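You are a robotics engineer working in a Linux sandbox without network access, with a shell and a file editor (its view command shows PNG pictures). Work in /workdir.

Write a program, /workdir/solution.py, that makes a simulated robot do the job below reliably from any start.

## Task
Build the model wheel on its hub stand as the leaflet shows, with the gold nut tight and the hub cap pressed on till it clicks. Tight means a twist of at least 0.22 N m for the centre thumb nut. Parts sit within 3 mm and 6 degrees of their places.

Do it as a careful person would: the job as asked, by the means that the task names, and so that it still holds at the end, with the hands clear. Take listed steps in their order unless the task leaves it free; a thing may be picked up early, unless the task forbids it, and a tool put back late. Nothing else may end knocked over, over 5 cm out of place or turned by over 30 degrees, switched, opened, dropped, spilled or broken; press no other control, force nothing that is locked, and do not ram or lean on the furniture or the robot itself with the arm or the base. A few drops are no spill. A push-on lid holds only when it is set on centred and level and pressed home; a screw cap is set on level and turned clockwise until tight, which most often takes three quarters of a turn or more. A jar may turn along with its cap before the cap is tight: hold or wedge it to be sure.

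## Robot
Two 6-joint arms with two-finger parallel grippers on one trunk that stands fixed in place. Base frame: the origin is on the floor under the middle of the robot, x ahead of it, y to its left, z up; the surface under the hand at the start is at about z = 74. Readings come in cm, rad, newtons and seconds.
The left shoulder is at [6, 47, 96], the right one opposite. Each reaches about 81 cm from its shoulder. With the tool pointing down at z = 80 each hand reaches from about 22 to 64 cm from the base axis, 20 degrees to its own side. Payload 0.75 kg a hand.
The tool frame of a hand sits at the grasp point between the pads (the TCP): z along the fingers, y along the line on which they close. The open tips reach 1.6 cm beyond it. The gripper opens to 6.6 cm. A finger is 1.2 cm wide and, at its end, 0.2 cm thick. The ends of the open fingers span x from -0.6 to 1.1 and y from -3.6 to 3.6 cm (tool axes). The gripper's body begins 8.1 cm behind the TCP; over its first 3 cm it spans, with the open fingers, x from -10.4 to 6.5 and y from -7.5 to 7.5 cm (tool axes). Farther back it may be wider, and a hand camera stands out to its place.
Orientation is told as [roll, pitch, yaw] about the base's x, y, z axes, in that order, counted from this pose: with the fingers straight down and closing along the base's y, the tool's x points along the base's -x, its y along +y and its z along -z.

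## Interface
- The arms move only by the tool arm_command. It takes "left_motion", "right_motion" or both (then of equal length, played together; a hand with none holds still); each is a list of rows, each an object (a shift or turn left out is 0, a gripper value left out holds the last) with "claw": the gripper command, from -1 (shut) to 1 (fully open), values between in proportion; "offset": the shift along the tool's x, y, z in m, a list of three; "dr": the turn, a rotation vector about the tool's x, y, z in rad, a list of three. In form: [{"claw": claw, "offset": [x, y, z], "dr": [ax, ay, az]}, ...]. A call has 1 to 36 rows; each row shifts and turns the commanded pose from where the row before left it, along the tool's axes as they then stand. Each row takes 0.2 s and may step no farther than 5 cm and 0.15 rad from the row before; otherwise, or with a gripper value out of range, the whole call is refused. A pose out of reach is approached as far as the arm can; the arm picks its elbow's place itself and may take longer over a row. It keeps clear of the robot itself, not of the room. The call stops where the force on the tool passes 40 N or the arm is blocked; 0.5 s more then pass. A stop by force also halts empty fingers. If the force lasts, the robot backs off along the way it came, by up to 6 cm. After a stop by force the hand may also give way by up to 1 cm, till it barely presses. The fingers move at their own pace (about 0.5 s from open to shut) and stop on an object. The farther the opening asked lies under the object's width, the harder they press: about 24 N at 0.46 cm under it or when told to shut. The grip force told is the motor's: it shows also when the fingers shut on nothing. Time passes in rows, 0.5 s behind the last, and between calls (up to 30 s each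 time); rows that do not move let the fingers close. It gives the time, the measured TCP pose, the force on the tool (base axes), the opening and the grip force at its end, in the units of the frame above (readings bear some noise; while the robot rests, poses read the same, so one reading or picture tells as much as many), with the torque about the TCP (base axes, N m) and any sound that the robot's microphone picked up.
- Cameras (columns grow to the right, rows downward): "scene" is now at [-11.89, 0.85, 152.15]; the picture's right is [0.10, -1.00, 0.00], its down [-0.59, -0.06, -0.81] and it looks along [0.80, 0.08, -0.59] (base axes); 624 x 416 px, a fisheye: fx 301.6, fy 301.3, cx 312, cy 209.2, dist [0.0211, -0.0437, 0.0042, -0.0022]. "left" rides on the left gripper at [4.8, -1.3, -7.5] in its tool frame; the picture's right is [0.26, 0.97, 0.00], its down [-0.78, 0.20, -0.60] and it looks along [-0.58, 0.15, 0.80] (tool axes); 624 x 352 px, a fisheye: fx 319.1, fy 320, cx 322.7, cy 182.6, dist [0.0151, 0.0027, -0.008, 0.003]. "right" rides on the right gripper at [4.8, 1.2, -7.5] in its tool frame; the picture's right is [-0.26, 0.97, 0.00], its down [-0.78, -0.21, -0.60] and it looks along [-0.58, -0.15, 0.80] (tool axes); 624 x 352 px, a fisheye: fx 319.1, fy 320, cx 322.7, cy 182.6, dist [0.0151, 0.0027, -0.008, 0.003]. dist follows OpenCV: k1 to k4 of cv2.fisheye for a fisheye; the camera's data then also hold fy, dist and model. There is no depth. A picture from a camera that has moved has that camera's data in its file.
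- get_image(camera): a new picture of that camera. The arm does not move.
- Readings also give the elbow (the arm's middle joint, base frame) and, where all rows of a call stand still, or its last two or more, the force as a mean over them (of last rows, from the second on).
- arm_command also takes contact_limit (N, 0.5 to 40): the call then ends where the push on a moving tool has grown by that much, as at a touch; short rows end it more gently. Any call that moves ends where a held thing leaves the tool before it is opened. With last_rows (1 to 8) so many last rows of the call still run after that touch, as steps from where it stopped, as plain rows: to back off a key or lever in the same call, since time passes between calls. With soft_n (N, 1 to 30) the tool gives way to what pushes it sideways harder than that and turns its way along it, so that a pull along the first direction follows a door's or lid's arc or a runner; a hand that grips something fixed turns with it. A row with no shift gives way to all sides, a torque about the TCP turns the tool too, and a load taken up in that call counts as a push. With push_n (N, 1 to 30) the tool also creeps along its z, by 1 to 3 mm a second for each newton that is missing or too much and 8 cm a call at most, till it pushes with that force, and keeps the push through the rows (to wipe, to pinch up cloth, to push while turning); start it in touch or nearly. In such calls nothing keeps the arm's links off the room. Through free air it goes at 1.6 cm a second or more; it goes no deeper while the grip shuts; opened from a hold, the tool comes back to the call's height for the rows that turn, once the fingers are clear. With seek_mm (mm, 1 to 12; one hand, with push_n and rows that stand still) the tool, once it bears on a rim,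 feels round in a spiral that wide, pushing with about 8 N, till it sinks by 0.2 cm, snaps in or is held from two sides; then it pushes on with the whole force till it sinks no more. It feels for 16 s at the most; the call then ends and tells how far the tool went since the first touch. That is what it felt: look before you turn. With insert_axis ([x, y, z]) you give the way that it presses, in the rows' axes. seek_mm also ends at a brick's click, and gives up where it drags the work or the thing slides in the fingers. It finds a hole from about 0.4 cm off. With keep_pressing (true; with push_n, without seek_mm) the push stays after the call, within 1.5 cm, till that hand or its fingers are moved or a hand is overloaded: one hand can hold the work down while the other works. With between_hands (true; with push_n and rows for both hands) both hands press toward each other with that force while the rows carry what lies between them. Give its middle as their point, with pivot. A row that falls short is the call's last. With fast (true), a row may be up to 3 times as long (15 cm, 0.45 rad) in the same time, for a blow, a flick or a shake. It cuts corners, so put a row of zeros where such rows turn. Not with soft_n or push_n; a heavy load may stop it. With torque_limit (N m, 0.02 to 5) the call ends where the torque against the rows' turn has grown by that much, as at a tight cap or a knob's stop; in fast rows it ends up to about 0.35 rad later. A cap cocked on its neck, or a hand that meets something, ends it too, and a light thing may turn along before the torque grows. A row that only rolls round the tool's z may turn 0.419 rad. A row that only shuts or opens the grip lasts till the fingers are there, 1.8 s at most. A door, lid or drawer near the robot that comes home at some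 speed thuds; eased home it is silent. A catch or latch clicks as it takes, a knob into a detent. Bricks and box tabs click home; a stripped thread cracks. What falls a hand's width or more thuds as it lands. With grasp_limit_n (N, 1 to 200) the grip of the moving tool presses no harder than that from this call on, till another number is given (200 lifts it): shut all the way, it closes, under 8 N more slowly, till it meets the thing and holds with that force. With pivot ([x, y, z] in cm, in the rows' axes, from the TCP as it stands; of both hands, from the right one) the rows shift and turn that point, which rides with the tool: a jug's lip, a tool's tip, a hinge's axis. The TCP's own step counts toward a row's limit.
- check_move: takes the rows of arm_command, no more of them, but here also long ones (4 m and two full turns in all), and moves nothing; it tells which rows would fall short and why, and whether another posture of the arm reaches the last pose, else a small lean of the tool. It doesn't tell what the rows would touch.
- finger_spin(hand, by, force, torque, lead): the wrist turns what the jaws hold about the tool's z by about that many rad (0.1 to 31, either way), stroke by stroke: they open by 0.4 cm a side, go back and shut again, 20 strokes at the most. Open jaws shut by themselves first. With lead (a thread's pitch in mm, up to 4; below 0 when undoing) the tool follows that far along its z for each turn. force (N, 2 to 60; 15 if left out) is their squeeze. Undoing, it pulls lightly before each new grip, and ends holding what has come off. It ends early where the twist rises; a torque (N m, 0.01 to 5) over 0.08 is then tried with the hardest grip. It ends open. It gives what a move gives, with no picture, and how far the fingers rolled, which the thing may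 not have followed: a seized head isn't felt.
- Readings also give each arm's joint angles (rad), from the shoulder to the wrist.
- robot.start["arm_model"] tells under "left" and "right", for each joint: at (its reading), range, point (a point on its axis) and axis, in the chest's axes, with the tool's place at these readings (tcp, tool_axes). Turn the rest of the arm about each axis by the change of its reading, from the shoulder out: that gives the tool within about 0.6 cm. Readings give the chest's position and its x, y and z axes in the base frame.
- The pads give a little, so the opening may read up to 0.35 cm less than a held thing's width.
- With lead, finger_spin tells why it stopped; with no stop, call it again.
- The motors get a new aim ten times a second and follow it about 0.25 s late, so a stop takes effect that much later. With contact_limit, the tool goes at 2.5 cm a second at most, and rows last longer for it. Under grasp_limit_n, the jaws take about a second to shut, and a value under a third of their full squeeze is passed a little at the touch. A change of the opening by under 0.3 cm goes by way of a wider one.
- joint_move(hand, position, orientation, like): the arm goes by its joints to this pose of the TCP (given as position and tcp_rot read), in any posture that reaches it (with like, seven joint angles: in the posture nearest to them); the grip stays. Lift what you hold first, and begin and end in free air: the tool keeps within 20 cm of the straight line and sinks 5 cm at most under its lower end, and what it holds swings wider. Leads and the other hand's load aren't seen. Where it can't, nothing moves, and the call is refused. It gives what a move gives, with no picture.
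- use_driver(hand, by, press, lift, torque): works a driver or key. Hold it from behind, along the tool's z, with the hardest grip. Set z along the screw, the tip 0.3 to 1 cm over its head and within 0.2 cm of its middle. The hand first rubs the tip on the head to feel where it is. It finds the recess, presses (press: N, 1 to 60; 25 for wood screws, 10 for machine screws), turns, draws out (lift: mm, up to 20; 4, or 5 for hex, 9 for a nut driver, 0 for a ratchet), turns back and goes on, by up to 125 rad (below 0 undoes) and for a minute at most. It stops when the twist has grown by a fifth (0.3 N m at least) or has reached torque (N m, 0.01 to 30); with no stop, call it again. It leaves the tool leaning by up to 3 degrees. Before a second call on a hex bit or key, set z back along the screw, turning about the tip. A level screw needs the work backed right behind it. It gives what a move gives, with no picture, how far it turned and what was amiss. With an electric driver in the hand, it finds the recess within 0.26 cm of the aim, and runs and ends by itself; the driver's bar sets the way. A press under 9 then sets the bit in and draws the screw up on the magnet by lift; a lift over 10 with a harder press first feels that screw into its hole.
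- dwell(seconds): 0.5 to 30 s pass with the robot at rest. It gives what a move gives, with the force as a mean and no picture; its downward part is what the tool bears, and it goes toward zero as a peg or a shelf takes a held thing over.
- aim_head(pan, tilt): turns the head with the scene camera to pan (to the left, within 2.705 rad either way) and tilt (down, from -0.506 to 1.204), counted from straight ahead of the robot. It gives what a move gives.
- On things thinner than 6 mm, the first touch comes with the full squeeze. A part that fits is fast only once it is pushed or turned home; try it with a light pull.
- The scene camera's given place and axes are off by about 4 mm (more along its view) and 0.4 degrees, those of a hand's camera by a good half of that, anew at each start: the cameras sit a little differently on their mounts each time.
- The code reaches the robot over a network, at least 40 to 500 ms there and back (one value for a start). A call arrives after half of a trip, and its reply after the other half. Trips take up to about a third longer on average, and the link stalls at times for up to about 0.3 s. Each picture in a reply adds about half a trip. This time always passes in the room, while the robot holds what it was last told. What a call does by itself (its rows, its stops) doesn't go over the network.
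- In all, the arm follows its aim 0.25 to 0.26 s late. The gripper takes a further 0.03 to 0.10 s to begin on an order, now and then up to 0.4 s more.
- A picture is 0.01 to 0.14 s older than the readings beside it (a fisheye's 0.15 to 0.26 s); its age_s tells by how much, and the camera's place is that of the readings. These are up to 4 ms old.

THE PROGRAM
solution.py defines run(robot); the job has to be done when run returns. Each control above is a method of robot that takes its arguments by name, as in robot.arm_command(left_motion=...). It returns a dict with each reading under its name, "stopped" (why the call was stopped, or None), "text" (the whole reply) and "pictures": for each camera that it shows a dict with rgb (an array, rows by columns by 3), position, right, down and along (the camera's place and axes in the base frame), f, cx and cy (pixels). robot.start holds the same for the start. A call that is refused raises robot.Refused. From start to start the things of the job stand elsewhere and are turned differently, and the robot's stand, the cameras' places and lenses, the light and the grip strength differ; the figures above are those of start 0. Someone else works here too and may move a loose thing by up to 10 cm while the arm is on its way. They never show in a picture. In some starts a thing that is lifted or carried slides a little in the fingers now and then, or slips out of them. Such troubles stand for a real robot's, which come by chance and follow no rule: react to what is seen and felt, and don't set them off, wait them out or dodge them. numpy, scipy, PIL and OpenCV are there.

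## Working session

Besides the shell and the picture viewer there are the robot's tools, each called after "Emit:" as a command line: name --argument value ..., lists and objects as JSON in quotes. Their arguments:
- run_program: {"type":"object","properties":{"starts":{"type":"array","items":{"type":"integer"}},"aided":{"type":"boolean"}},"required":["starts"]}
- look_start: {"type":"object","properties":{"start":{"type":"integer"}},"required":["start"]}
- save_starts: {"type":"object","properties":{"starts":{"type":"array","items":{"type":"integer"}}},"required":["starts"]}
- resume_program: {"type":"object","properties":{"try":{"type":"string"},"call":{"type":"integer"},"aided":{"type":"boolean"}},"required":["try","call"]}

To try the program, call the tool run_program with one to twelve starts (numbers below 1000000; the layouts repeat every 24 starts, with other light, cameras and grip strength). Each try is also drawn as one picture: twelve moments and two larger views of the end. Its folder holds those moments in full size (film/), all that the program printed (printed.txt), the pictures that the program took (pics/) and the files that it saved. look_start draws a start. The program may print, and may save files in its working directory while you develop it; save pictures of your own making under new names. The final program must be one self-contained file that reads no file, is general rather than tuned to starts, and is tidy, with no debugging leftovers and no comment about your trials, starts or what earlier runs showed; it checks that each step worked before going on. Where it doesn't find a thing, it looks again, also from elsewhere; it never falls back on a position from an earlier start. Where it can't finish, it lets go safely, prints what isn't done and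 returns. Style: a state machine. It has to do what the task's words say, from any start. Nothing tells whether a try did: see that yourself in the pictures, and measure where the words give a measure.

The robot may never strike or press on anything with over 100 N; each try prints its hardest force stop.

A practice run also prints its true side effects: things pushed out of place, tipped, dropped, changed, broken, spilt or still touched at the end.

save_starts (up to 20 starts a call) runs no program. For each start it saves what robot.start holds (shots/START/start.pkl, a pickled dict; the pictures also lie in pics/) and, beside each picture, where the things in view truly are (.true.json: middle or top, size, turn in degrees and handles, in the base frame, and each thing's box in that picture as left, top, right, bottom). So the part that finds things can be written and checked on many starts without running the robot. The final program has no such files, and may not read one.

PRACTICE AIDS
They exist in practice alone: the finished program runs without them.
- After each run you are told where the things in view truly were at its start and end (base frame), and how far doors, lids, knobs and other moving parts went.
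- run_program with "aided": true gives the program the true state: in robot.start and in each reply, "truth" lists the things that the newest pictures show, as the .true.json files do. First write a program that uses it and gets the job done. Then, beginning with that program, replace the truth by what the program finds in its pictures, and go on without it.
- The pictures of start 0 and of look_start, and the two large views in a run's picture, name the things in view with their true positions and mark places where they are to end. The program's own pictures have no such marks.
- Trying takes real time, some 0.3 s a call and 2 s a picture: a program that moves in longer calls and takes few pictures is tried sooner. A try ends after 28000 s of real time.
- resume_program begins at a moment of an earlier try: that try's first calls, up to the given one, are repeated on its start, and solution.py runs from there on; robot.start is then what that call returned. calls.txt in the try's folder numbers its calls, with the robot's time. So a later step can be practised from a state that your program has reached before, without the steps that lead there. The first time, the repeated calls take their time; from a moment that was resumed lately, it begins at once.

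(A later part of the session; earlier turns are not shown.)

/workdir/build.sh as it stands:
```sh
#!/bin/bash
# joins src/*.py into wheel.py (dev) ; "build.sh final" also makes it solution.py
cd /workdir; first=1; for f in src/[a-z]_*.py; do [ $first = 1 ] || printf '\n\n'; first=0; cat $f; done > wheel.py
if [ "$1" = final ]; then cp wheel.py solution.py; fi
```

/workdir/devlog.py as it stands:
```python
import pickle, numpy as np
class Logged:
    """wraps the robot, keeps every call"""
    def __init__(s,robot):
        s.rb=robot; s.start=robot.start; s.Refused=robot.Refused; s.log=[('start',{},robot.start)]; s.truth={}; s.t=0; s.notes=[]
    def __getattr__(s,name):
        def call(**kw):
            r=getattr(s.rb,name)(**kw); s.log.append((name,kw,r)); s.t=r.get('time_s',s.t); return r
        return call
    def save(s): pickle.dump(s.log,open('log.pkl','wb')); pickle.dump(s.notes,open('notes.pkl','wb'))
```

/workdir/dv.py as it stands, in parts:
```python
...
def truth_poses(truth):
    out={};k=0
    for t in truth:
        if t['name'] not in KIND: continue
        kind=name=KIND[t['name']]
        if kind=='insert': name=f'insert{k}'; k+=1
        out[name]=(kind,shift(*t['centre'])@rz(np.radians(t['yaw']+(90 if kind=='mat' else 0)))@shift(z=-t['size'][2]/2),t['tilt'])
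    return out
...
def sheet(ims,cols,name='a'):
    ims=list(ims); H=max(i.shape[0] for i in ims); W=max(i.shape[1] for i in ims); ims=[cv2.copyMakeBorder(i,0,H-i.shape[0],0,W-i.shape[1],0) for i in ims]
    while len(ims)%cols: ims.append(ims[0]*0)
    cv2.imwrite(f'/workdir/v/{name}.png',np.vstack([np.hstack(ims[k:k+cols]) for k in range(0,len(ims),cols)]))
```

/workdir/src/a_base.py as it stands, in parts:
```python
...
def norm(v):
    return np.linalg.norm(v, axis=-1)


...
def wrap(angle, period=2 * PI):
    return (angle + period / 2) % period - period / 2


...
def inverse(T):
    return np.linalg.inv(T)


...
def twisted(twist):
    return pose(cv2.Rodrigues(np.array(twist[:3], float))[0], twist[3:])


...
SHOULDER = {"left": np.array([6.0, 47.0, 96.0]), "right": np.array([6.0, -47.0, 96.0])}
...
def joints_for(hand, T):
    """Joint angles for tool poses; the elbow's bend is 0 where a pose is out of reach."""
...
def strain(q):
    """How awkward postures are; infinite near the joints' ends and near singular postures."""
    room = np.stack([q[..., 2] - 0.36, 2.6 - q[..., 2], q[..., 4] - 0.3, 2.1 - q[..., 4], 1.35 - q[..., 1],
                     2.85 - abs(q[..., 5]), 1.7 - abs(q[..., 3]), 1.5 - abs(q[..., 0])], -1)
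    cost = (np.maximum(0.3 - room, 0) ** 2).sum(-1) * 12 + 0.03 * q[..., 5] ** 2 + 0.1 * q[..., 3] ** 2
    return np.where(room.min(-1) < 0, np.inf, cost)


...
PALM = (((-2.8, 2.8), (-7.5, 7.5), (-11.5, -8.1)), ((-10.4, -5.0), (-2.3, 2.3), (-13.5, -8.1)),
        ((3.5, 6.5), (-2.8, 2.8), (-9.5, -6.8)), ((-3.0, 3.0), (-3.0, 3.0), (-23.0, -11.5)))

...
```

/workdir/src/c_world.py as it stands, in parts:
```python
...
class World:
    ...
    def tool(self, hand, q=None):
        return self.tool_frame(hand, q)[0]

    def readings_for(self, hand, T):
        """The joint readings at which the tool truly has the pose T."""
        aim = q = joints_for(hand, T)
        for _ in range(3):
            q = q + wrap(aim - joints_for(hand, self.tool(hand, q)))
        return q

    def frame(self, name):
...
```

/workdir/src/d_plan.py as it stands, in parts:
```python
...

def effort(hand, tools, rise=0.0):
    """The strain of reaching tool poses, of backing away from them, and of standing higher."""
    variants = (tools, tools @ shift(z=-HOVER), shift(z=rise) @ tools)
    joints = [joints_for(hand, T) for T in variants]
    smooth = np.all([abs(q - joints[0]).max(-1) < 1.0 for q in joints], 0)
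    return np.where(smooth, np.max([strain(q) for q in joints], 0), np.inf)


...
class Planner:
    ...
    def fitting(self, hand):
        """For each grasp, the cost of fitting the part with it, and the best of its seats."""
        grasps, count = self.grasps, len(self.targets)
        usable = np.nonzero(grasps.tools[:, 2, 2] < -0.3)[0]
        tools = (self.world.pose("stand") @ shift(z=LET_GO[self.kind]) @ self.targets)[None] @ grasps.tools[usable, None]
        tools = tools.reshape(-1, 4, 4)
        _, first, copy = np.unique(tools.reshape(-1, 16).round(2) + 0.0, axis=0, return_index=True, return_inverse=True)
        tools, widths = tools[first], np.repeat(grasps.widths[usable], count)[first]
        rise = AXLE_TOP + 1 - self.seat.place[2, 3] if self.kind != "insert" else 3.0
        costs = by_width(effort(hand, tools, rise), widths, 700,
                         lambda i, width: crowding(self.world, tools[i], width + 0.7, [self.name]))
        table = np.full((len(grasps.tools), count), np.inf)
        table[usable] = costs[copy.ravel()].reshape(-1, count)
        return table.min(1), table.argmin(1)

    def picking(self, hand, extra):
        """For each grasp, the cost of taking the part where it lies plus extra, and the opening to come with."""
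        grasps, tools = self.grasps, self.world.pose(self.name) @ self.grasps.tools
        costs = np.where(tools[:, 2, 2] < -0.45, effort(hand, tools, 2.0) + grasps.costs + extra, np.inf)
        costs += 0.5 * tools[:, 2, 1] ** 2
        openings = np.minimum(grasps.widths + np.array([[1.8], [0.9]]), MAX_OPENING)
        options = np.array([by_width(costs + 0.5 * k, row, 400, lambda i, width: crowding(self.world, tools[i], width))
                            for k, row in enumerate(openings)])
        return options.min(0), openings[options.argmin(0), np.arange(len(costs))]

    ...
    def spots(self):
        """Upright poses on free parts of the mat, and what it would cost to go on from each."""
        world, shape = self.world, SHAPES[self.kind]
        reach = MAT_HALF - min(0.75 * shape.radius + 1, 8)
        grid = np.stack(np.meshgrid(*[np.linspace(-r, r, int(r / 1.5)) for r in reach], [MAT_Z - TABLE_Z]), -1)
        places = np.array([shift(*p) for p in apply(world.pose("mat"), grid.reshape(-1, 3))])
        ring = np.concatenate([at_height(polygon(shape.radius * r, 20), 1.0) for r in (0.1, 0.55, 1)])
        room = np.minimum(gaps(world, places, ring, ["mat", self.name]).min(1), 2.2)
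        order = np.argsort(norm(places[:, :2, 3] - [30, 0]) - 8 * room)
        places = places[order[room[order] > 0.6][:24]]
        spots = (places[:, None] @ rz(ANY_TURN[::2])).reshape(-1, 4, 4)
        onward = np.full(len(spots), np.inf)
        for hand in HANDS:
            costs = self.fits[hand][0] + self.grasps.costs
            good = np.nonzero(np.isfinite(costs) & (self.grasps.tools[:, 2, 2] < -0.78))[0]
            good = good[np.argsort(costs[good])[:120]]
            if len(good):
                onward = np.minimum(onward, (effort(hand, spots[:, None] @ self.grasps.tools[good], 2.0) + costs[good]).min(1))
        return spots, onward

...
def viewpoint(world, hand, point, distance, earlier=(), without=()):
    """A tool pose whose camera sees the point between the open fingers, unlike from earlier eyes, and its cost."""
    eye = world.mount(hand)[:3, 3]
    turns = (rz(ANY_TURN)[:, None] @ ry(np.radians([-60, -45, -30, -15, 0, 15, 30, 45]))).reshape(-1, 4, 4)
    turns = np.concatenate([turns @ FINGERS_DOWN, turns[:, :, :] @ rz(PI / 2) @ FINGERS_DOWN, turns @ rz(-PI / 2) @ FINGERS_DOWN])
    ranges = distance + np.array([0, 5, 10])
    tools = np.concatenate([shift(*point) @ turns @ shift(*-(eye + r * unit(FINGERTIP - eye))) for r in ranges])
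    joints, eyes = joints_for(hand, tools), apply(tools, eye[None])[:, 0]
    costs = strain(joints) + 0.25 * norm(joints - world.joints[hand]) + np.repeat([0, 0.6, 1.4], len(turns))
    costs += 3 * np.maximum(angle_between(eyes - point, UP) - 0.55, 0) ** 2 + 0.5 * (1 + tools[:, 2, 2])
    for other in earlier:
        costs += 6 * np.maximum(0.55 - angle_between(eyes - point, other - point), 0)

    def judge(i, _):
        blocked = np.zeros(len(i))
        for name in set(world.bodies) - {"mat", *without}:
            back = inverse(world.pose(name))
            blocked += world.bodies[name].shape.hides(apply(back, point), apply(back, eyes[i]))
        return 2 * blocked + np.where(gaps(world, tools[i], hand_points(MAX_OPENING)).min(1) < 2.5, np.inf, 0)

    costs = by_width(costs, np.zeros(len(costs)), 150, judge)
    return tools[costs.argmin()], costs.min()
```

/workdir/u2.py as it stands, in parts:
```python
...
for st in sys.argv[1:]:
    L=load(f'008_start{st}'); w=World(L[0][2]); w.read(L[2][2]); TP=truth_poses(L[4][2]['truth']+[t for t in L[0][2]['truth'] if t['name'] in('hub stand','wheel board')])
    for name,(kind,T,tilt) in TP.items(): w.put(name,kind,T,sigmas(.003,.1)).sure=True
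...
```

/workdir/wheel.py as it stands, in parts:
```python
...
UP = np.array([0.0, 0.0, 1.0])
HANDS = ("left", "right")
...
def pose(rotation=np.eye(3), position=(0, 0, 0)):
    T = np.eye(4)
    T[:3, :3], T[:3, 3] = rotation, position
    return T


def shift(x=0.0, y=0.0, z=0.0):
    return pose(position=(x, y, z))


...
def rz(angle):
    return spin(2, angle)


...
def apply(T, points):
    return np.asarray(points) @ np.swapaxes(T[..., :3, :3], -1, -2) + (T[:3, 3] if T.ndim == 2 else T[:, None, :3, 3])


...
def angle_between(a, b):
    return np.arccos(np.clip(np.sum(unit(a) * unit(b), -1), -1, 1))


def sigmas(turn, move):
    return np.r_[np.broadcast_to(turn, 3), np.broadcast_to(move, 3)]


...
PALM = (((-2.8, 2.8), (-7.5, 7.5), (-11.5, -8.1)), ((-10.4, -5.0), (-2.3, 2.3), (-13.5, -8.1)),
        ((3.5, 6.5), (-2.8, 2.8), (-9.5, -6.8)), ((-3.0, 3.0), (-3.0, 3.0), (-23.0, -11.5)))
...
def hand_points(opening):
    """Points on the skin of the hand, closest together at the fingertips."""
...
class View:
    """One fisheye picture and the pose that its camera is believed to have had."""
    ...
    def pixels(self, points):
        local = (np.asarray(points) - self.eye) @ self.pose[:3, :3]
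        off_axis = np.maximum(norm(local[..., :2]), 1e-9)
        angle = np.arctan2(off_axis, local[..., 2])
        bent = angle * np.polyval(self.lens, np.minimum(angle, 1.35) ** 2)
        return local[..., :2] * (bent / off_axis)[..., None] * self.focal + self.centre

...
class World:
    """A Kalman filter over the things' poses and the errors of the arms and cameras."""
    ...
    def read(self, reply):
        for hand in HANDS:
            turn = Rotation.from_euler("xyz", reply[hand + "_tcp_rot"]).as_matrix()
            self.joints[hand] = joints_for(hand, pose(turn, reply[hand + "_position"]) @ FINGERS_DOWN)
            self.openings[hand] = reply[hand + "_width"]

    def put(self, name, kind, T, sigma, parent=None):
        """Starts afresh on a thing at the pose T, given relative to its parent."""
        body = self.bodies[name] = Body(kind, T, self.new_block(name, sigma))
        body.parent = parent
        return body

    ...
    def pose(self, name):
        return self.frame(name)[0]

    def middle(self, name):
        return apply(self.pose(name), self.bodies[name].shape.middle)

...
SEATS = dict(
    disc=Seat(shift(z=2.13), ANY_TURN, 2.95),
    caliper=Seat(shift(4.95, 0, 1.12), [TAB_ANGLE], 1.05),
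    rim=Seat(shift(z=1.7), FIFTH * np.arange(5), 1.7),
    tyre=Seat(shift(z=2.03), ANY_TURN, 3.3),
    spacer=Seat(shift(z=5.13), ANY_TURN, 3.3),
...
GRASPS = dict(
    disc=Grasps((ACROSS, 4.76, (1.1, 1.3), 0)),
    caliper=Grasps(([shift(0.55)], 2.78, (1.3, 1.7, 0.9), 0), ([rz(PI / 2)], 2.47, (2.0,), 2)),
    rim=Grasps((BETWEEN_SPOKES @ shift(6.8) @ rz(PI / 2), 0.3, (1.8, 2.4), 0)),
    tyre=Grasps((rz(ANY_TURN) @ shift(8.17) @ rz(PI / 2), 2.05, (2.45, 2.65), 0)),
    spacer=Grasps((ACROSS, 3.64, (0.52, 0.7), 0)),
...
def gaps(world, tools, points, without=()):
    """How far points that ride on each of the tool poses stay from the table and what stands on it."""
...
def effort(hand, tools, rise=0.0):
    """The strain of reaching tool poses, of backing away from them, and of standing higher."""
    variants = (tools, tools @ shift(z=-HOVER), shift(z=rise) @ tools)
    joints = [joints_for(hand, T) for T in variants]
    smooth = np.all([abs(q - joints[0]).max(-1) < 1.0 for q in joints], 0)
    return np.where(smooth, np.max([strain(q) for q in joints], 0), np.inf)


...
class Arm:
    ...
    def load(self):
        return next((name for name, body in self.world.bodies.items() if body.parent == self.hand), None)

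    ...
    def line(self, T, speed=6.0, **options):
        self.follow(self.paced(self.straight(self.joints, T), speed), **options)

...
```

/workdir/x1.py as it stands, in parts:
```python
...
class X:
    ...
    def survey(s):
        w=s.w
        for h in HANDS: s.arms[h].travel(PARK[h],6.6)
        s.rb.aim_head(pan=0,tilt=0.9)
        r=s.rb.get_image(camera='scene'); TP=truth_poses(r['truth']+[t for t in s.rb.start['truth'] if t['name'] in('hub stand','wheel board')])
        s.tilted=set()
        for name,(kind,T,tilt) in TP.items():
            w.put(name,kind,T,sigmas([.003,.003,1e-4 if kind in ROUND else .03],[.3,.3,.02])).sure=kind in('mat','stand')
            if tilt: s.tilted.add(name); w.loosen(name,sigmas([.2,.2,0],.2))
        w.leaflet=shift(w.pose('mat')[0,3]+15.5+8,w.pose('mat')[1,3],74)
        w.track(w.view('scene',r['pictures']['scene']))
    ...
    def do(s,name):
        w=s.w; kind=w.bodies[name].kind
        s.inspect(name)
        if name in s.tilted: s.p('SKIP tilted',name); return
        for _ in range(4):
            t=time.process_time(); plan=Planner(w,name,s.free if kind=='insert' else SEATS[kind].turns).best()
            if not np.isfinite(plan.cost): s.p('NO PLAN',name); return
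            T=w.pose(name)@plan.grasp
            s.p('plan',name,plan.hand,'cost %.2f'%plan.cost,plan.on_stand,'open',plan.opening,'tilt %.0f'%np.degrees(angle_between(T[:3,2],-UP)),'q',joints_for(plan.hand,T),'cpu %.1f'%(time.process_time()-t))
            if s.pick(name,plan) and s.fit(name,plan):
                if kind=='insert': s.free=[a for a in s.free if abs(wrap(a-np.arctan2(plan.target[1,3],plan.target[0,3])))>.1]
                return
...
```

```bash
cd /workdir; cat >> dv.py <<'E'
def merged(*truths):
    out=[]
    for tr in truths:
        for t in tr:
            if 'centre' in t and not any(o['name']==t['name'] and (t['name']!='spoke insert' or norm(np.subtract(o['centre'],t['centre']))<1.2) for o in out): out.append(t)
    return out
E
sed -i "s/TP=truth_poses(L\[4\]\[2\]\['truth'\]+\[t for t in L\[0\]\[2\]\['truth'\] if t\['name'\] in('hub stand','wheel board')\])/TP=truth_poses(merged(L[4][2]['truth'],L[0][2]['truth']))/" u2.py
sed -i "s/TP=truth_poses(r\['truth'\]+\[t for t in s.rb.start\['truth'\] if t\['name'\] in('hub stand','wheel board')\])/TP=truth_poses(merged(r['truth'],s.rb.start['truth']))/" x1.py
python u2.py 25 26 27 28 29 30 31 32 33 34 35
```

```text
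1 dis l c0.3 t15 0.7s | cal l c2.1 t22 0.1s | rim r c0.0 t8 0.9s | tyr l c0.2 t0 1.2s | spa l c0.5 t8 0.7s | nut l c0.2 t8 0.9s | ins l c0.4 t0 0.3s | ins r c0.3 t0 0.3s | ins r c0.5 t15 0.2s | ins r c0.5 t8 0.1s | ins r c0.8 t23 0.1s | cap l c0.9 t30 0.6s
2 dis l c0.4 t15 0.7s | cal l c1.3 t8 0.1s | rim r c0.0 t8 0.9s | tyr l c0.2 t0 1.2s | spa NONE | nut r c1.4 t38 0.5s | ins r c0.6 t23 0.3s | ins l c0.3 t0 0.3s | ins r c0.5 t7 0.2s | ins r c0.9 t30 0.1s | ins r c1.5 t30 0.1s | cap l c0.6 t30 0.7s
3 dis r c1.3 t30 0.5s | cal r c1.2 t15 0.0s | rim r c0.0 t8 0.7s | tyr l c0.6 t30 0.9s | spa l c1.5 t38 0.4s | nut l c1.6 t38 0.5s | ins NONE | ins r c0.2 t0 0.3s | ins r c0.3 t7 0.2s | ins r c0.3 t0 0.2s | ins r c0.4 t15 0.1s | cap r c0.2 t0 0.9s
4 dis l c0.7 t30 0.4s | cal* l c2.2 t0 0.3s | cal r c0.1 t8 0.1s | rim r c0.0 t8 0.8s | tyr l c0.3 t15 1.1s | spa l c1.6 t38 0.3s | nut l c0.5 t30 0.5s | ins r c0.3 t0 0.3s | ins r c0.3 t7 0.2s | ins r c0.6 t7 0.2s | ins r c0.6 t23 0.1s | ins r c0.7 t23 0.1s | cap r c1.6 t38 0.5s
5 dis l c0.4 t15 0.8s | cal l c1.3 t15 0.1s | rim r c0.0 t8 0.9s | tyr l c0.2 t0 1.2s | spa NONE | nut l c2.1 t45 0.5s | ins r c0.4 t7 0.3s | ins r c0.3 t0 0.2s | ins r c0.5 t8 0.2s | ins* r c2.4 t7 0.2s | ins r c0.7 t30 0.2s | ins r c0.7 t22 0.1s | cap r c0.3 t8 1.0s
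6 dis l c1.5 t38 0.2s | cal r c1.2 t8 0.0s | rim r c0.2 t23 0.5s | tyr l c0.3 t15 1.0s | spa l c1.0 t23 0.3s | nut NONE | ins r c0.3 t15 0.1s | ins r c2.1 t37 0.1s | ins l c0.7 t30 0.1s | ins* r c2.7 t0 0.2s | ins l c2.2 t38 0.1s | ins* r c3.3 t8 0.2s | ins l c1.3 t38 0.0s | cap r c0.6 t30 0.7s
7 dis l c0.5 t23 0.4s | cal* l c2.2 t15 0.1s | cal r c0.2 t15 0.1s | rim r c0.1 t15 0.7s | tyr l c0.2 t0 1.1s | spa l c0.6 t15 0.4s | nut l c0.3 t15 0.7s | ins NONE | ins r c0.4 t8 0.2s | ins r c1.0 t38 0.2s | ins r c1.2 t30 0.1s | ins r c1.9 t22 0.1s | cap r c0.4 t23 0.7s
8 dis l c0.3 t15 0.7s | cal r c0.2 t23 0.1s | rim r c0.0 t8 0.8s | tyr l c0.2 t0 1.2s | spa r c0.6 t8 0.6s | nut r c0.3 t8 0.8s | ins r c0.2 t0 0.3s | ins r c0.4 t7 0.3s | ins r c0.6 t22 0.2s | ins r c0.5 t15 0.1s | ins r c0.9 t30 0.1s | cap l c0.2 t8 0.9s
9 dis l c1.4 t38 0.3s | cal* r c4.6 t30 0.1s | cal r c0.0 t0 0.1s | rim r c0.1 t15 0.6s | tyr l c0.3 t15 1.0s | spa r c0.6 t23 0.5s | nut r c0.1 t8 0.8s | ins r c0.2 t0 0.2s | ins r c0.3 t0 0.2s | ins r c0.6 t22 0.1s | ins r c0.6 t22 0.1s | ins r c0.6 t7 0.1s | cap r c0.2 t8 0.9s
10 dis l c0.7 t30 0.4s | cal* l c2.2 t15 0.3s | cal r c0.0 t0 0.1s | rim r c0.1 t15 0.6s | tyr l c0.3 t15 1.0s | spa l c1.6 t38 0.3s | nut r c0.2 t8 0.6s | ins r c0.2 t0 0.2s | ins r c0.4 t8 0.2s | ins r c0.5 t23 0.1s | ins r c0.6 t7 0.1s | ins r c0.6 t22 0.1s | cap r c0.2 t8 0.8s
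11 dis l c0.8 t30 0.4s | cal r c1.7 t30 0.0s | rim r c0.0 t8 0.7s | tyr l c0.3 t15 1.0s | spa NONE | nut l c0.6 t30 0.5s | ins r c0.3 t7 0.2s | ins r c0.2 t0 0.2s | ins r c0.7 t8 0.2s | ins r c0.6 t23 0.1s | ins r c0.6 t23 0.1s | cap r c1.0 t30 0.5s
```

```bash
cd /workdir; cat > u3.py <<'E'
from dv import *
import wheel
def setup(st,upto):
    L=load(f'008_start{st}'); w=World(L[0][2]); w.read(L[2][2]); TP=truth_poses(merged(L[4][2]['truth'],L[0][2]['truth']))
    for name,(kind,T,tilt) in TP.items(): w.put(name,kind,T,sigmas(.003,.1)).sure=True
    w.leaflet=shift(w.pose('mat')[0,3]+15.5+8,w.pose('mat')[1,3],74)
    for k in upto: w.put(k,k,rz(SEATS[k].turns[0])@SEATS[k].place,sigmas(.003,.1),'stand').sure=True
    return w
for st,name in ((26,'spacer'),(27,'insert0'),(29,'spacer'),(30,'nut'),(31,'insert0'),(35,'spacer')):
    w=setup(st,['disc','caliper','rim','tyre']); g=GRASPS[w.bodies[name].kind]; print(st%24,name,w.middle(name),np.degrees(np.arctan2(*w.pose(name)[1::-1,0])))
    for h in HANDS:
        T=w.pose(name)@g.tools; e=effort(h,T,2.0); ok=np.isfinite(e)&(T[:,2,2]<-.45); 
        if not ok.any(): print('  ',h,'unreachable'); continue
        T=T[ok]; wd=g.widths[ok][0]; P=hand_points(wd+.9); m=0.04+0.06*(1.5-P[:,2]); S=gaps(w,T,P)-m; i=S.min(1).argmax(); j=S[i].argmin()
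        print('  ',h,ok.sum(),'min tilt %.0f'%np.degrees(angle_between(T[:,:3,2],-UP)).min(),'best slack %.2f'%S[i,j],'tilt %.0f'%np.degrees(angle_between(T[i,:3,2],-UP)),'point',P[j],'at',apply(T[i],P[j]))
E
python u3.py
```

```text
2 spacer [63.4   5.   74.38] 100.0
   left 6 min tilt 45 best slack -1.10 tilt 52 point [ 6.5 -2.8 -6.8] at [53.07  5.78 74.64]
   right unreachable
3 insert0 [60.72 -7.72 76.16] 131.0
   left unreachable
   right 4 min tilt 30 best slack -1.34 tilt 30 point [ 6.5  0.  -6.8] at [ 53.75 -13.75  79.5 ]
5 spacer [54.    0.9  75.58] 85.0
   left 84 min tilt 22 best slack -1.02 tilt 23 point [ 1.95 -2.77 -4.  ] at [49.71  1.7  79.98]
   right 67 min tilt 30 best slack -1.08 tilt 30 point [ 0.13 -4.11 -2.35] at [49.46  0.45 78.52]
6 nut [ 70.9  -18.5   74.58] 90.0
   left unreachable
   right 3 min tilt 52 best slack -0.95 tilt 52 point [ 6.5 -2.8 -6.8] at [ 65.83 -27.53  74.79]
7 insert0 [59.29 -3.68 76.16] -77.0
   left unreachable
   right 12 min tilt 37 best slack -1.21 tilt 38 point [ 1.86  4.06 -3.17] at [54.74 -0.59 78.21]
11 spacer [59.7  -7.6  75.58] 42.0
   left unreachable
   right 81 min tilt 22 best slack -0.46 tilt 53 point [ 0.01  4.8  -4.  ] at [53.96 -9.73 79.1 ]
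```

```bash
cd /workdir; python - <<'E'
from dv import *
L=load('008_start24'); print([(j['range']) for j in L[0][2]['arm_model']['left']['joints']] if 'joints' in L[0][2]['arm_model']['left'] else L[0][2]['arm_model']['left'])
ims=[]
for run,i in (('007_start10',4),('008_start24',4),('008_start30',4)):
    L=load(run); w=World(L[0][2]); w.read(L[3][2]); v=View('scene',L[i][2]['pictures']['scene'],None)
    for h in HANDS:
        T=w.tool(h); c=v.pixels(apply(T,[0,0,-7.])).astype(int); 
        im=np.clip((v.image/255)**0.5*330,0,255).astype(np.uint8)[:,:,::-1]; x0,y0=c[0]-55,c[1]-55
        im=cv2.resize(im[y0:y0+110,x0:x0+110],None,fx=4,fy=4,interpolation=cv2.INTER_CUBIC)
        for box in PALM[:3]:
            C=np.stack(np.meshgrid(*box),-1).reshape(-1,3)
            for a in C:
                for b in C:
                    if (a!=b).sum()==1:
                        p,q=[((v.pixels(apply(T,z))-[x0,y0]+.5)*4).astype(int) for z in (a,b)]; cv2.line(im,tuple(map(int,p)),tuple(map(int,q)),(0,255,255),1)
        ims.append(im)
sheet(ims[:4],4)
E
```

```text
{'at': [0.92153, 0.35867, 0.0, 1.17722, 0.00017, 1.62281, 0.91682], 'range': [[-3.05433, 3.05433], [-1.81514, 1.22173], [0.0, 0.0], [0.03491, 3.10669], [-3.05433, 3.05433], [-1.8326, 2.19911], [-3.05433, 3.05433]], 'point': [[6.0, 47.0, -4.81], [6.0, 47.0, 0.0], [6.0, 47.0, 0.0], [15.74, 34.17, 26.0], [27.82, 18.25, 26.7], [33.86, 10.29, 27.05], [33.76, 10.43, 16.58]], 'axis': [[0.0, 0.0, -1.0], [0.7965, 0.6046, 0.0], [0.0, 0.0, 0.0], [0.7965, 0.6046, 0.0], [-0.6042, 0.7961, -0.0349], [0.7965, 0.6046, -0.0002], [0.0104, -0.0134, 0.9999]], 'slides': [False, False, False, False, False, False, False], 'tcp': [33.66, 10.56, 7.08], 'tool_axes': [[-0.9999, 0.0039, 0.0097], [0.004, 0.9999, 0.0134], [-0.0096, 0.0134, -0.9999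]]}
```

View /workdir/v/a.png

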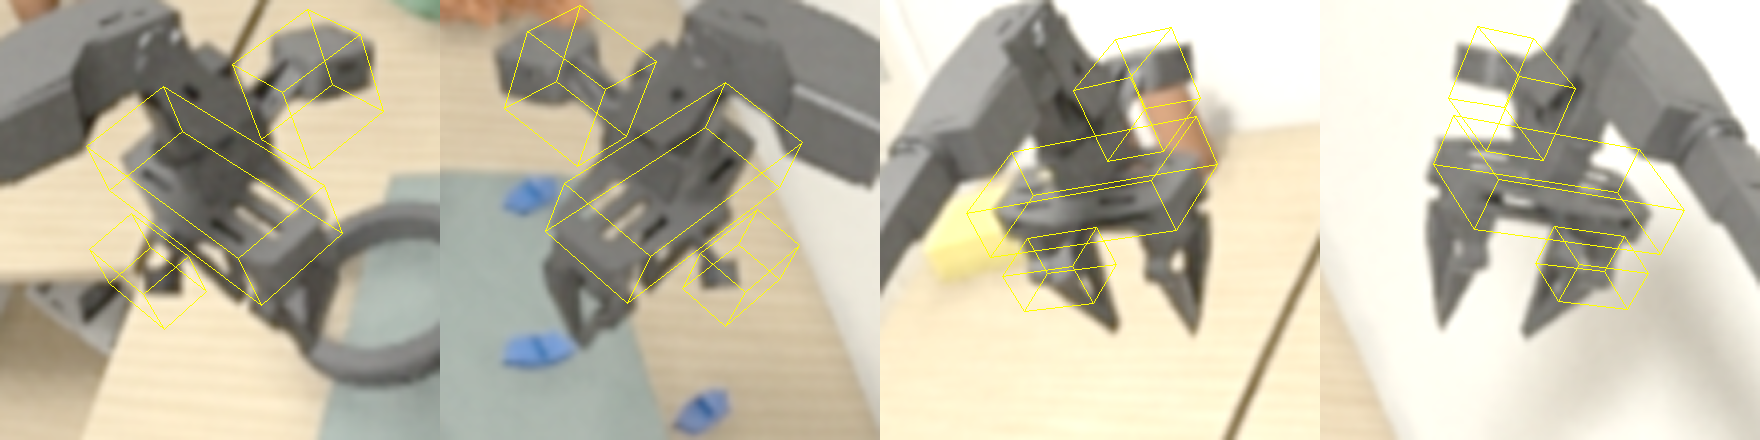

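```bash
cd /workdir; python - <<'E'
s=open('src/a_base.py').read()
s=s.replace("""        ((3.5, 6.5), (-2.8, 2.8), (-9.5, -6.8)), ((-3.0, 3.0), (-3.0, 3.0), (-23.0, -11.5)))""",
"""        ((4.0, 5.6), (-2.4, 2.4), (-9.0, -6.9)), ((5.6, 6.6), (-2.4, 2.4), (-9.5, -8.0)),
        ((-3.0, 3.0), (-3.0, 3.0), (-23.0, -11.5)))""")
s=s.replace("""    room = np.stack([q[..., 2] - 0.36, 2.6 - q[..., 2], q[..., 4] - 0.3, 2.1 - q[..., 4], 1.35 - q[..., 1],
""","""    room = np.stack([q[..., 2] - 0.36, 2.6 - q[..., 2], q[..., 4] - 0.3, 2.1 - q[..., 4], 4 * (1.4 - q[..., 1]),
""")
open('src/a_base.py','w').write(s)
s=open('src/c_world.py').read()
s=s.replace('''    def readings_for(self, hand, T):
        """The joint readings at which the tool truly has the pose T."""
        aim = q = joints_for(hand, T)
        for _ in range(3):
            q = q + wrap(aim - joints_for(hand, self.tool(hand, q)))
        return q
''','''    def postures(self, hand, tools):
        """About the joint readings at which the tool truly has each of these poses."""
        shoulder = shift(*SHOULDER[hand])
        base = shoulder @ twisted(self.errors[self.blocks[hand, "base"]]) @ inverse(shoulder)
        return joints_for(hand, inverse(base) @ tools) - self.errors[self.blocks[hand, "joints"]]

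    def readings_for(self, hand, T):
        """The joint readings at which the tool truly has the pose T."""
        aim = q = self.postures(hand, T)
        for _ in range(3):
            q = q + wrap(aim - self.postures(hand, self.tool(hand, q)))
        return q
''')
open('src/c_world.py','w').write(s)
s=open('src/d_plan.py').read()
s=s.replace("def effort(hand, tools, rise=0.0):","def effort(world, hand, tools, rise=2.0):").replace("joints = [joints_for(hand, T) for T in variants]","joints = [world.postures(hand, T) for T in variants]")
s=s.replace("effort(hand, tools, rise), widths","effort(self.world, hand, tools, rise), widths").replace("effort(hand, tools, 2.0)","effort(self.world, hand, tools)").replace("effort(hand, spots[:, None] @ self.grasps.tools[good], 2.0)","effort(world, hand, spots[:, None] @ self.grasps.tools[good])")
s=s.replace("joints, eyes = joints_for(hand, tools),","joints, eyes = world.postures(hand, tools),")
open('src/d_plan.py','w').write(s)
E
sed -i 's/effort(h,T,2.0)/effort(w,h,T)/' u3.py; ./build.sh; python u3.py; python u2.py 26 30 32
```

```text
2 spacer [63.4   5.   74.38] 100.0
   left 12 min tilt 45 best slack -0.01 tilt 45 point [0.9  2.27 1.5 ] at [65.1   6.5  74.03]
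   right unreachable
3 insert0 [60.72 -7.72 76.16] 131.0
   left unreachable
   right 4 min tilt 30 best slack -1.09 tilt 30 point [ 5.6  0.  -6.9] at [ 54.3  -13.27  80.04]
5 spacer [54.    0.9  75.58] 85.0
   left 94 min tilt 22 best slack -1.02 tilt 23 point [ 1.95 -2.77 -4.  ] at [49.71  1.7  79.98]
   right 77 min tilt 30 best slack -1.08 tilt 30 point [ 0.13 -4.11 -2.35] at [49.46  0.45 78.52]
6 nut [ 70.9  -18.5   74.58] 90.0
   left unreachable
   right 21 min tilt 37 best slack 0.12 tilt 45 point [ 1.39  3.41 -0.86] at [ 68.83 -15.09  75.51]
7 insert0 [59.29 -3.68 76.16] -77.0
   left unreachable
   right 14 min tilt 30 best slack -1.12 tilt 45 point [ 4.   0.  -6.9] at [51.32 -5.54 78.58]
11 spacer [59.7  -7.6  75.58] 42.0
   left unreachable
   right 94 min tilt 22 best slack -0.46 tilt 53 point [ 0.01  4.8  -4.  ] at [53.96 -9.73 79.1 ]
2 dis l c0.3 t8 0.7s | cal l c1.1 t8 0.1s | rim r c0.0 t8 0.8s | tyr l c0.2 t0 1.1s | spa NONE | nut r c0.8 t38 0.5s | ins r c0.4 t23 0.3s | ins l c0.3 t0 0.3s | ins r c0.4 t15 0.1s | ins r c0.8 t23 0.1s | ins r c1.4 t23 0.1s | cap l c0.4 t23 0.6s
6 dis l c0.9 t38 0.2s | cal r c0.8 t8 0.0s | rim r c0.1 t23 0.4s | tyr l c0.3 t15 0.9s | spa l c0.9 t23 0.3s | nut r c2.2 t45 0.3s | ins r c0.3 t15 0.1s | ins r c1.8 t45 0.1s | ins l c0.4 t23 0.1s | ins r c3.0 t45 0.1s | ins* r c2.6 t0 0.1s | ins l c0.7 t38 0.0s | cap r c0.6 t30 0.5s
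8 dis l c0.3 t8 0.6s | cal r c0.1 t15 0.1s | rim r c0.0 t8 0.7s | tyr l c0.2 t0 1.1s | spa r c0.5 t8 0.6s | nut r c0.3 t8 0.8s | ins r c0.2 t0 0.3s | ins r c0.4 t7 0.2s | ins r c0.5 t22 0.2s | ins r c0.4 t15 0.1s | ins r c0.8 t23 0.1s | cap l c0.2 t8 0.9s
```

Emit:
run_program --starts '[8,18,23]' --aided true

```text
start 8: the program ran to its end; ended at 685 s after 401 calls; force stops 0; side effects: none; picture: runs/009_start8/film.png
truly, at the start (base frame, cm): brake disc middle [52.0, 19.0, 76.0], turned -90.0 degrees; brake caliper middle [54.3, -7.2, 76.4], turned -131.0 degrees; wheel rim middle [53.5, -19.5, 77.0], turned -166.0 degrees; model tyre middle [39.0, 31.0, 76.9], turned -90.0 degrees; spacer collar middle [37.8, -14.2, 75.6], turned -137.0 degrees; spoke insert middle [55.3, -35.0, 76.2], turned -129.0 degrees; spoke insert middle [40.0, -24.2, 76.2], turned -30.0 degrees; spoke insert middle [32.6, -32.4, 76.2], turned -157.0 degrees; spoke insert middle [35.7, -43.4, 75.0], turned -77.0 degrees; spoke insert middle [42.3, -36.1, 76.2], turned 62.0 degrees; centre thumb nut middle [31.0, -16.1, 75.8], turned 81.0 degrees; hub cap middle [51.3, 26.8, 76.0], turned -149.0 degrees; hub stand middle [41.5, 0.5, 79.4], turned -90.0 degrees; wheel board middle [43.5, 0.5, 74.6], turned -90.0 degrees; wheel leaflet middle [77.0, 0.4, 87.3], turned -88.0 degrees
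truly, at the end (base frame, cm): brake disc middle [41.6, 0.5, 78.2], turned -120.0 degrees; wheel rim middle [41.5, 0.5, 78.8], turned -164.0 degrees; model tyre middle [41.5, 0.5, 79.1], turned -92.0 degrees; spacer collar middle [41.5, 0.6, 80.8], turned -120.0 degrees; spoke insert middle [38.4, -3.5, 80.4], turned -127.0 degrees; spoke insert middle [36.7, 2.3, 80.4], turned 161.0 degrees; spoke insert middle [44.4, -3.7, 80.4], turned -55.0 degrees; spoke insert middle [46.4, 2.0, 80.4], turned 16.0 degrees; spoke insert middle [41.7, 5.7, 80.4], turned 89.0 degrees; centre thumb nut middle [41.5, 0.5, 81.9], turned 93.0 degrees; hub cap middle [51.3, 26.8, 76.0], turned -149.0 degrees

start 18: the program ran to its end; ended at 89 s after 53 calls; force stops 0; side effects: wm rim is still touched; picture: runs/009_start18/film.png
truly, at the start (base frame, cm): brake disc middle [56.8, 28.3, 76.0], turned 144.0 degrees; brake caliper middle [60.5, 3.2, 75.2], turned 50.0 degrees; wheel rim middle [51.3, -20.0, 77.0], turned 103.0 degrees; model tyre middle [35.2, 38.4, 76.9], turned 69.0 degrees; spacer collar middle [43.5, 22.8, 75.6], turned 123.0 degrees; spoke insert middle [28.4, -2.0, 76.2], turned -50.0 degrees; spoke insert middle [31.3, -20.6, 76.2], turned 134.0 degrees; spoke insert middle [42.7, -44.3, 75.0], turned 139.0 degrees; spoke insert middle [34.2, -11.5, 76.2], turned 51.0 degrees; spoke insert middle [42.6, -36.7, 76.2], turned -101.0 degrees; centre thumb nut middle [56.4, -6.1, 75.8], turned -98.0 degrees; hub cap middle [40.0, 17.1, 76.0], turned -104.0 degrees; hub stand middle [41.5, 0.5, 79.4], turned -90.0 degrees; wheel board middle [43.5, 0.5, 74.6], turned -90.0 degrees
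truly, at the end (base frame, cm): brake disc middle [51.9, 25.1, 76.0], turned 144.0 degrees; brake caliper middle [37.6, -2.4, 77.6], turned -143.0 degrees; wheel rim middle [51.5, -20.2, 77.0], turned 103.0 degrees; model tyre middle [35.2, 38.4, 76.9], turned 69.0 degrees; spacer collar middle [43.5, 22.8, 75.6], turned 123.0 degrees; spoke insert middle [28.4, -2.0, 76.2], turned -50.0 degrees; spoke insert middle [31.3, -20.6, 76.2], turned 134.0 degrees; spoke insert middle [42.7, -44.3, 75.0], turned 139.0 degrees; spoke insert middle [34.3, -11.5, 76.2], turned 51.0 degrees; spoke insert middle [42.6, -36.7, 76.2], turned -101.0 degrees; centre thumb nut middle [56.4, -6.1, 75.8], turned -98.0 degrees; hub cap middle [40.0, 17.1, 76.0], turned -104.0 degrees; wheel board middle [43.5, 0.5, 74.6], turned -90.0 degrees; hub stand middle [41.5, 0.5, 79.4], turned -90.0 degrees; wheel leaflet middle [74.7, -4.5, 87.3], turned -90.0 degrees; orange t-shirt middle [91.5, -35.2, 78.4], its own corners (two of the hem, then the upper outer ends) [[82.1, -36.0, 74.3], [92.5, -33.3, 74.2], [83.4, -48.1, 75.2], [84.6, -29.3, 74.1]], the middle of its top edge [102.5, -38.4, 74.4], 12% lying open
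failed width

start 23: the program ran to its end; ended at 120 s after 76 calls; force stops 0; side effects: wm rim is still touched; picture: runs/009_start23/film.png
truly, at the start (base frame, cm): brake disc middle [52.0, 19.0, 76.0], turned -90.0 degrees; brake caliper middle [31.0, 15.8, 76.4], turned -34.0 degrees; wheel rim middle [54.9, -19.3, 77.0], turned 168.0 degrees; model tyre middle [34.6, 34.1, 76.9], turned -4.0 degrees; spacer collar middle [53.0, 31.1, 75.6], turned 167.0 degrees; spoke insert middle [40.1, -40.3, 76.2], turned 130.0 degrees; spoke insert middle [34.0, -21.4, 76.2], turned -95.0 degrees; spoke insert middle [52.8, -36.7, 76.2], turned -94.0 degrees; spoke insert middle [30.2, -33.2, 76.2], turned -8.0 degrees; spoke insert middle [50.5, -31.3, 76.2], turned 95.0 degrees; centre thumb nut middle [62.5, 16.0, 74.6], turned 21.0 degrees; hub cap middle [54.8, 7.0, 76.0], turned 64.0 degrees; hub stand middle [41.5, 0.5, 79.4], turned -90.0 degrees; wheel board middle [43.5, 0.5, 74.6], turned -90.0 degrees
truly, at the end (base frame, cm): brake disc middle [41.6, 0.5, 78.2], turned -120.0 degrees; brake caliper middle [37.5, -2.3, 77.6], turned -143.0 degrees; wheel rim middle [54.7, -19.0, 77.0], turned 168.0 degrees; model tyre middle [34.6, 34.1, 76.9], turned -4.0 degrees; spacer collar middle [53.0, 31.1, 75.6], turned 167.0 degrees; spoke insert middle [40.1, -40.3, 76.2], turned 130.0 degrees; spoke insert middle [34.0, -21.4, 76.2], turned -95.0 degrees; spoke insert middle [52.8, -36.7, 76.2], turned -94.0 degrees; spoke insert middle [30.2, -33.2, 76.2], turned -8.0 degrees; spoke insert middle [50.5, -31.3, 76.2], turned 95.0 degrees; centre thumb nut middle [62.5, 16.0, 74.6], turned 21.0 degrees; hub cap middle [54.8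, 7.0, 76.0], turned 64.0 degrees; wheel board middle [43.5, 0.5, 74.6], turned -90.0 degrees; hub stand middle [41.5, 0.5, 79.4], turned -90.0 degrees; wheel leaflet middle [80.8, 4.1, 87.3], turned -94.0 degrees
failed width
```

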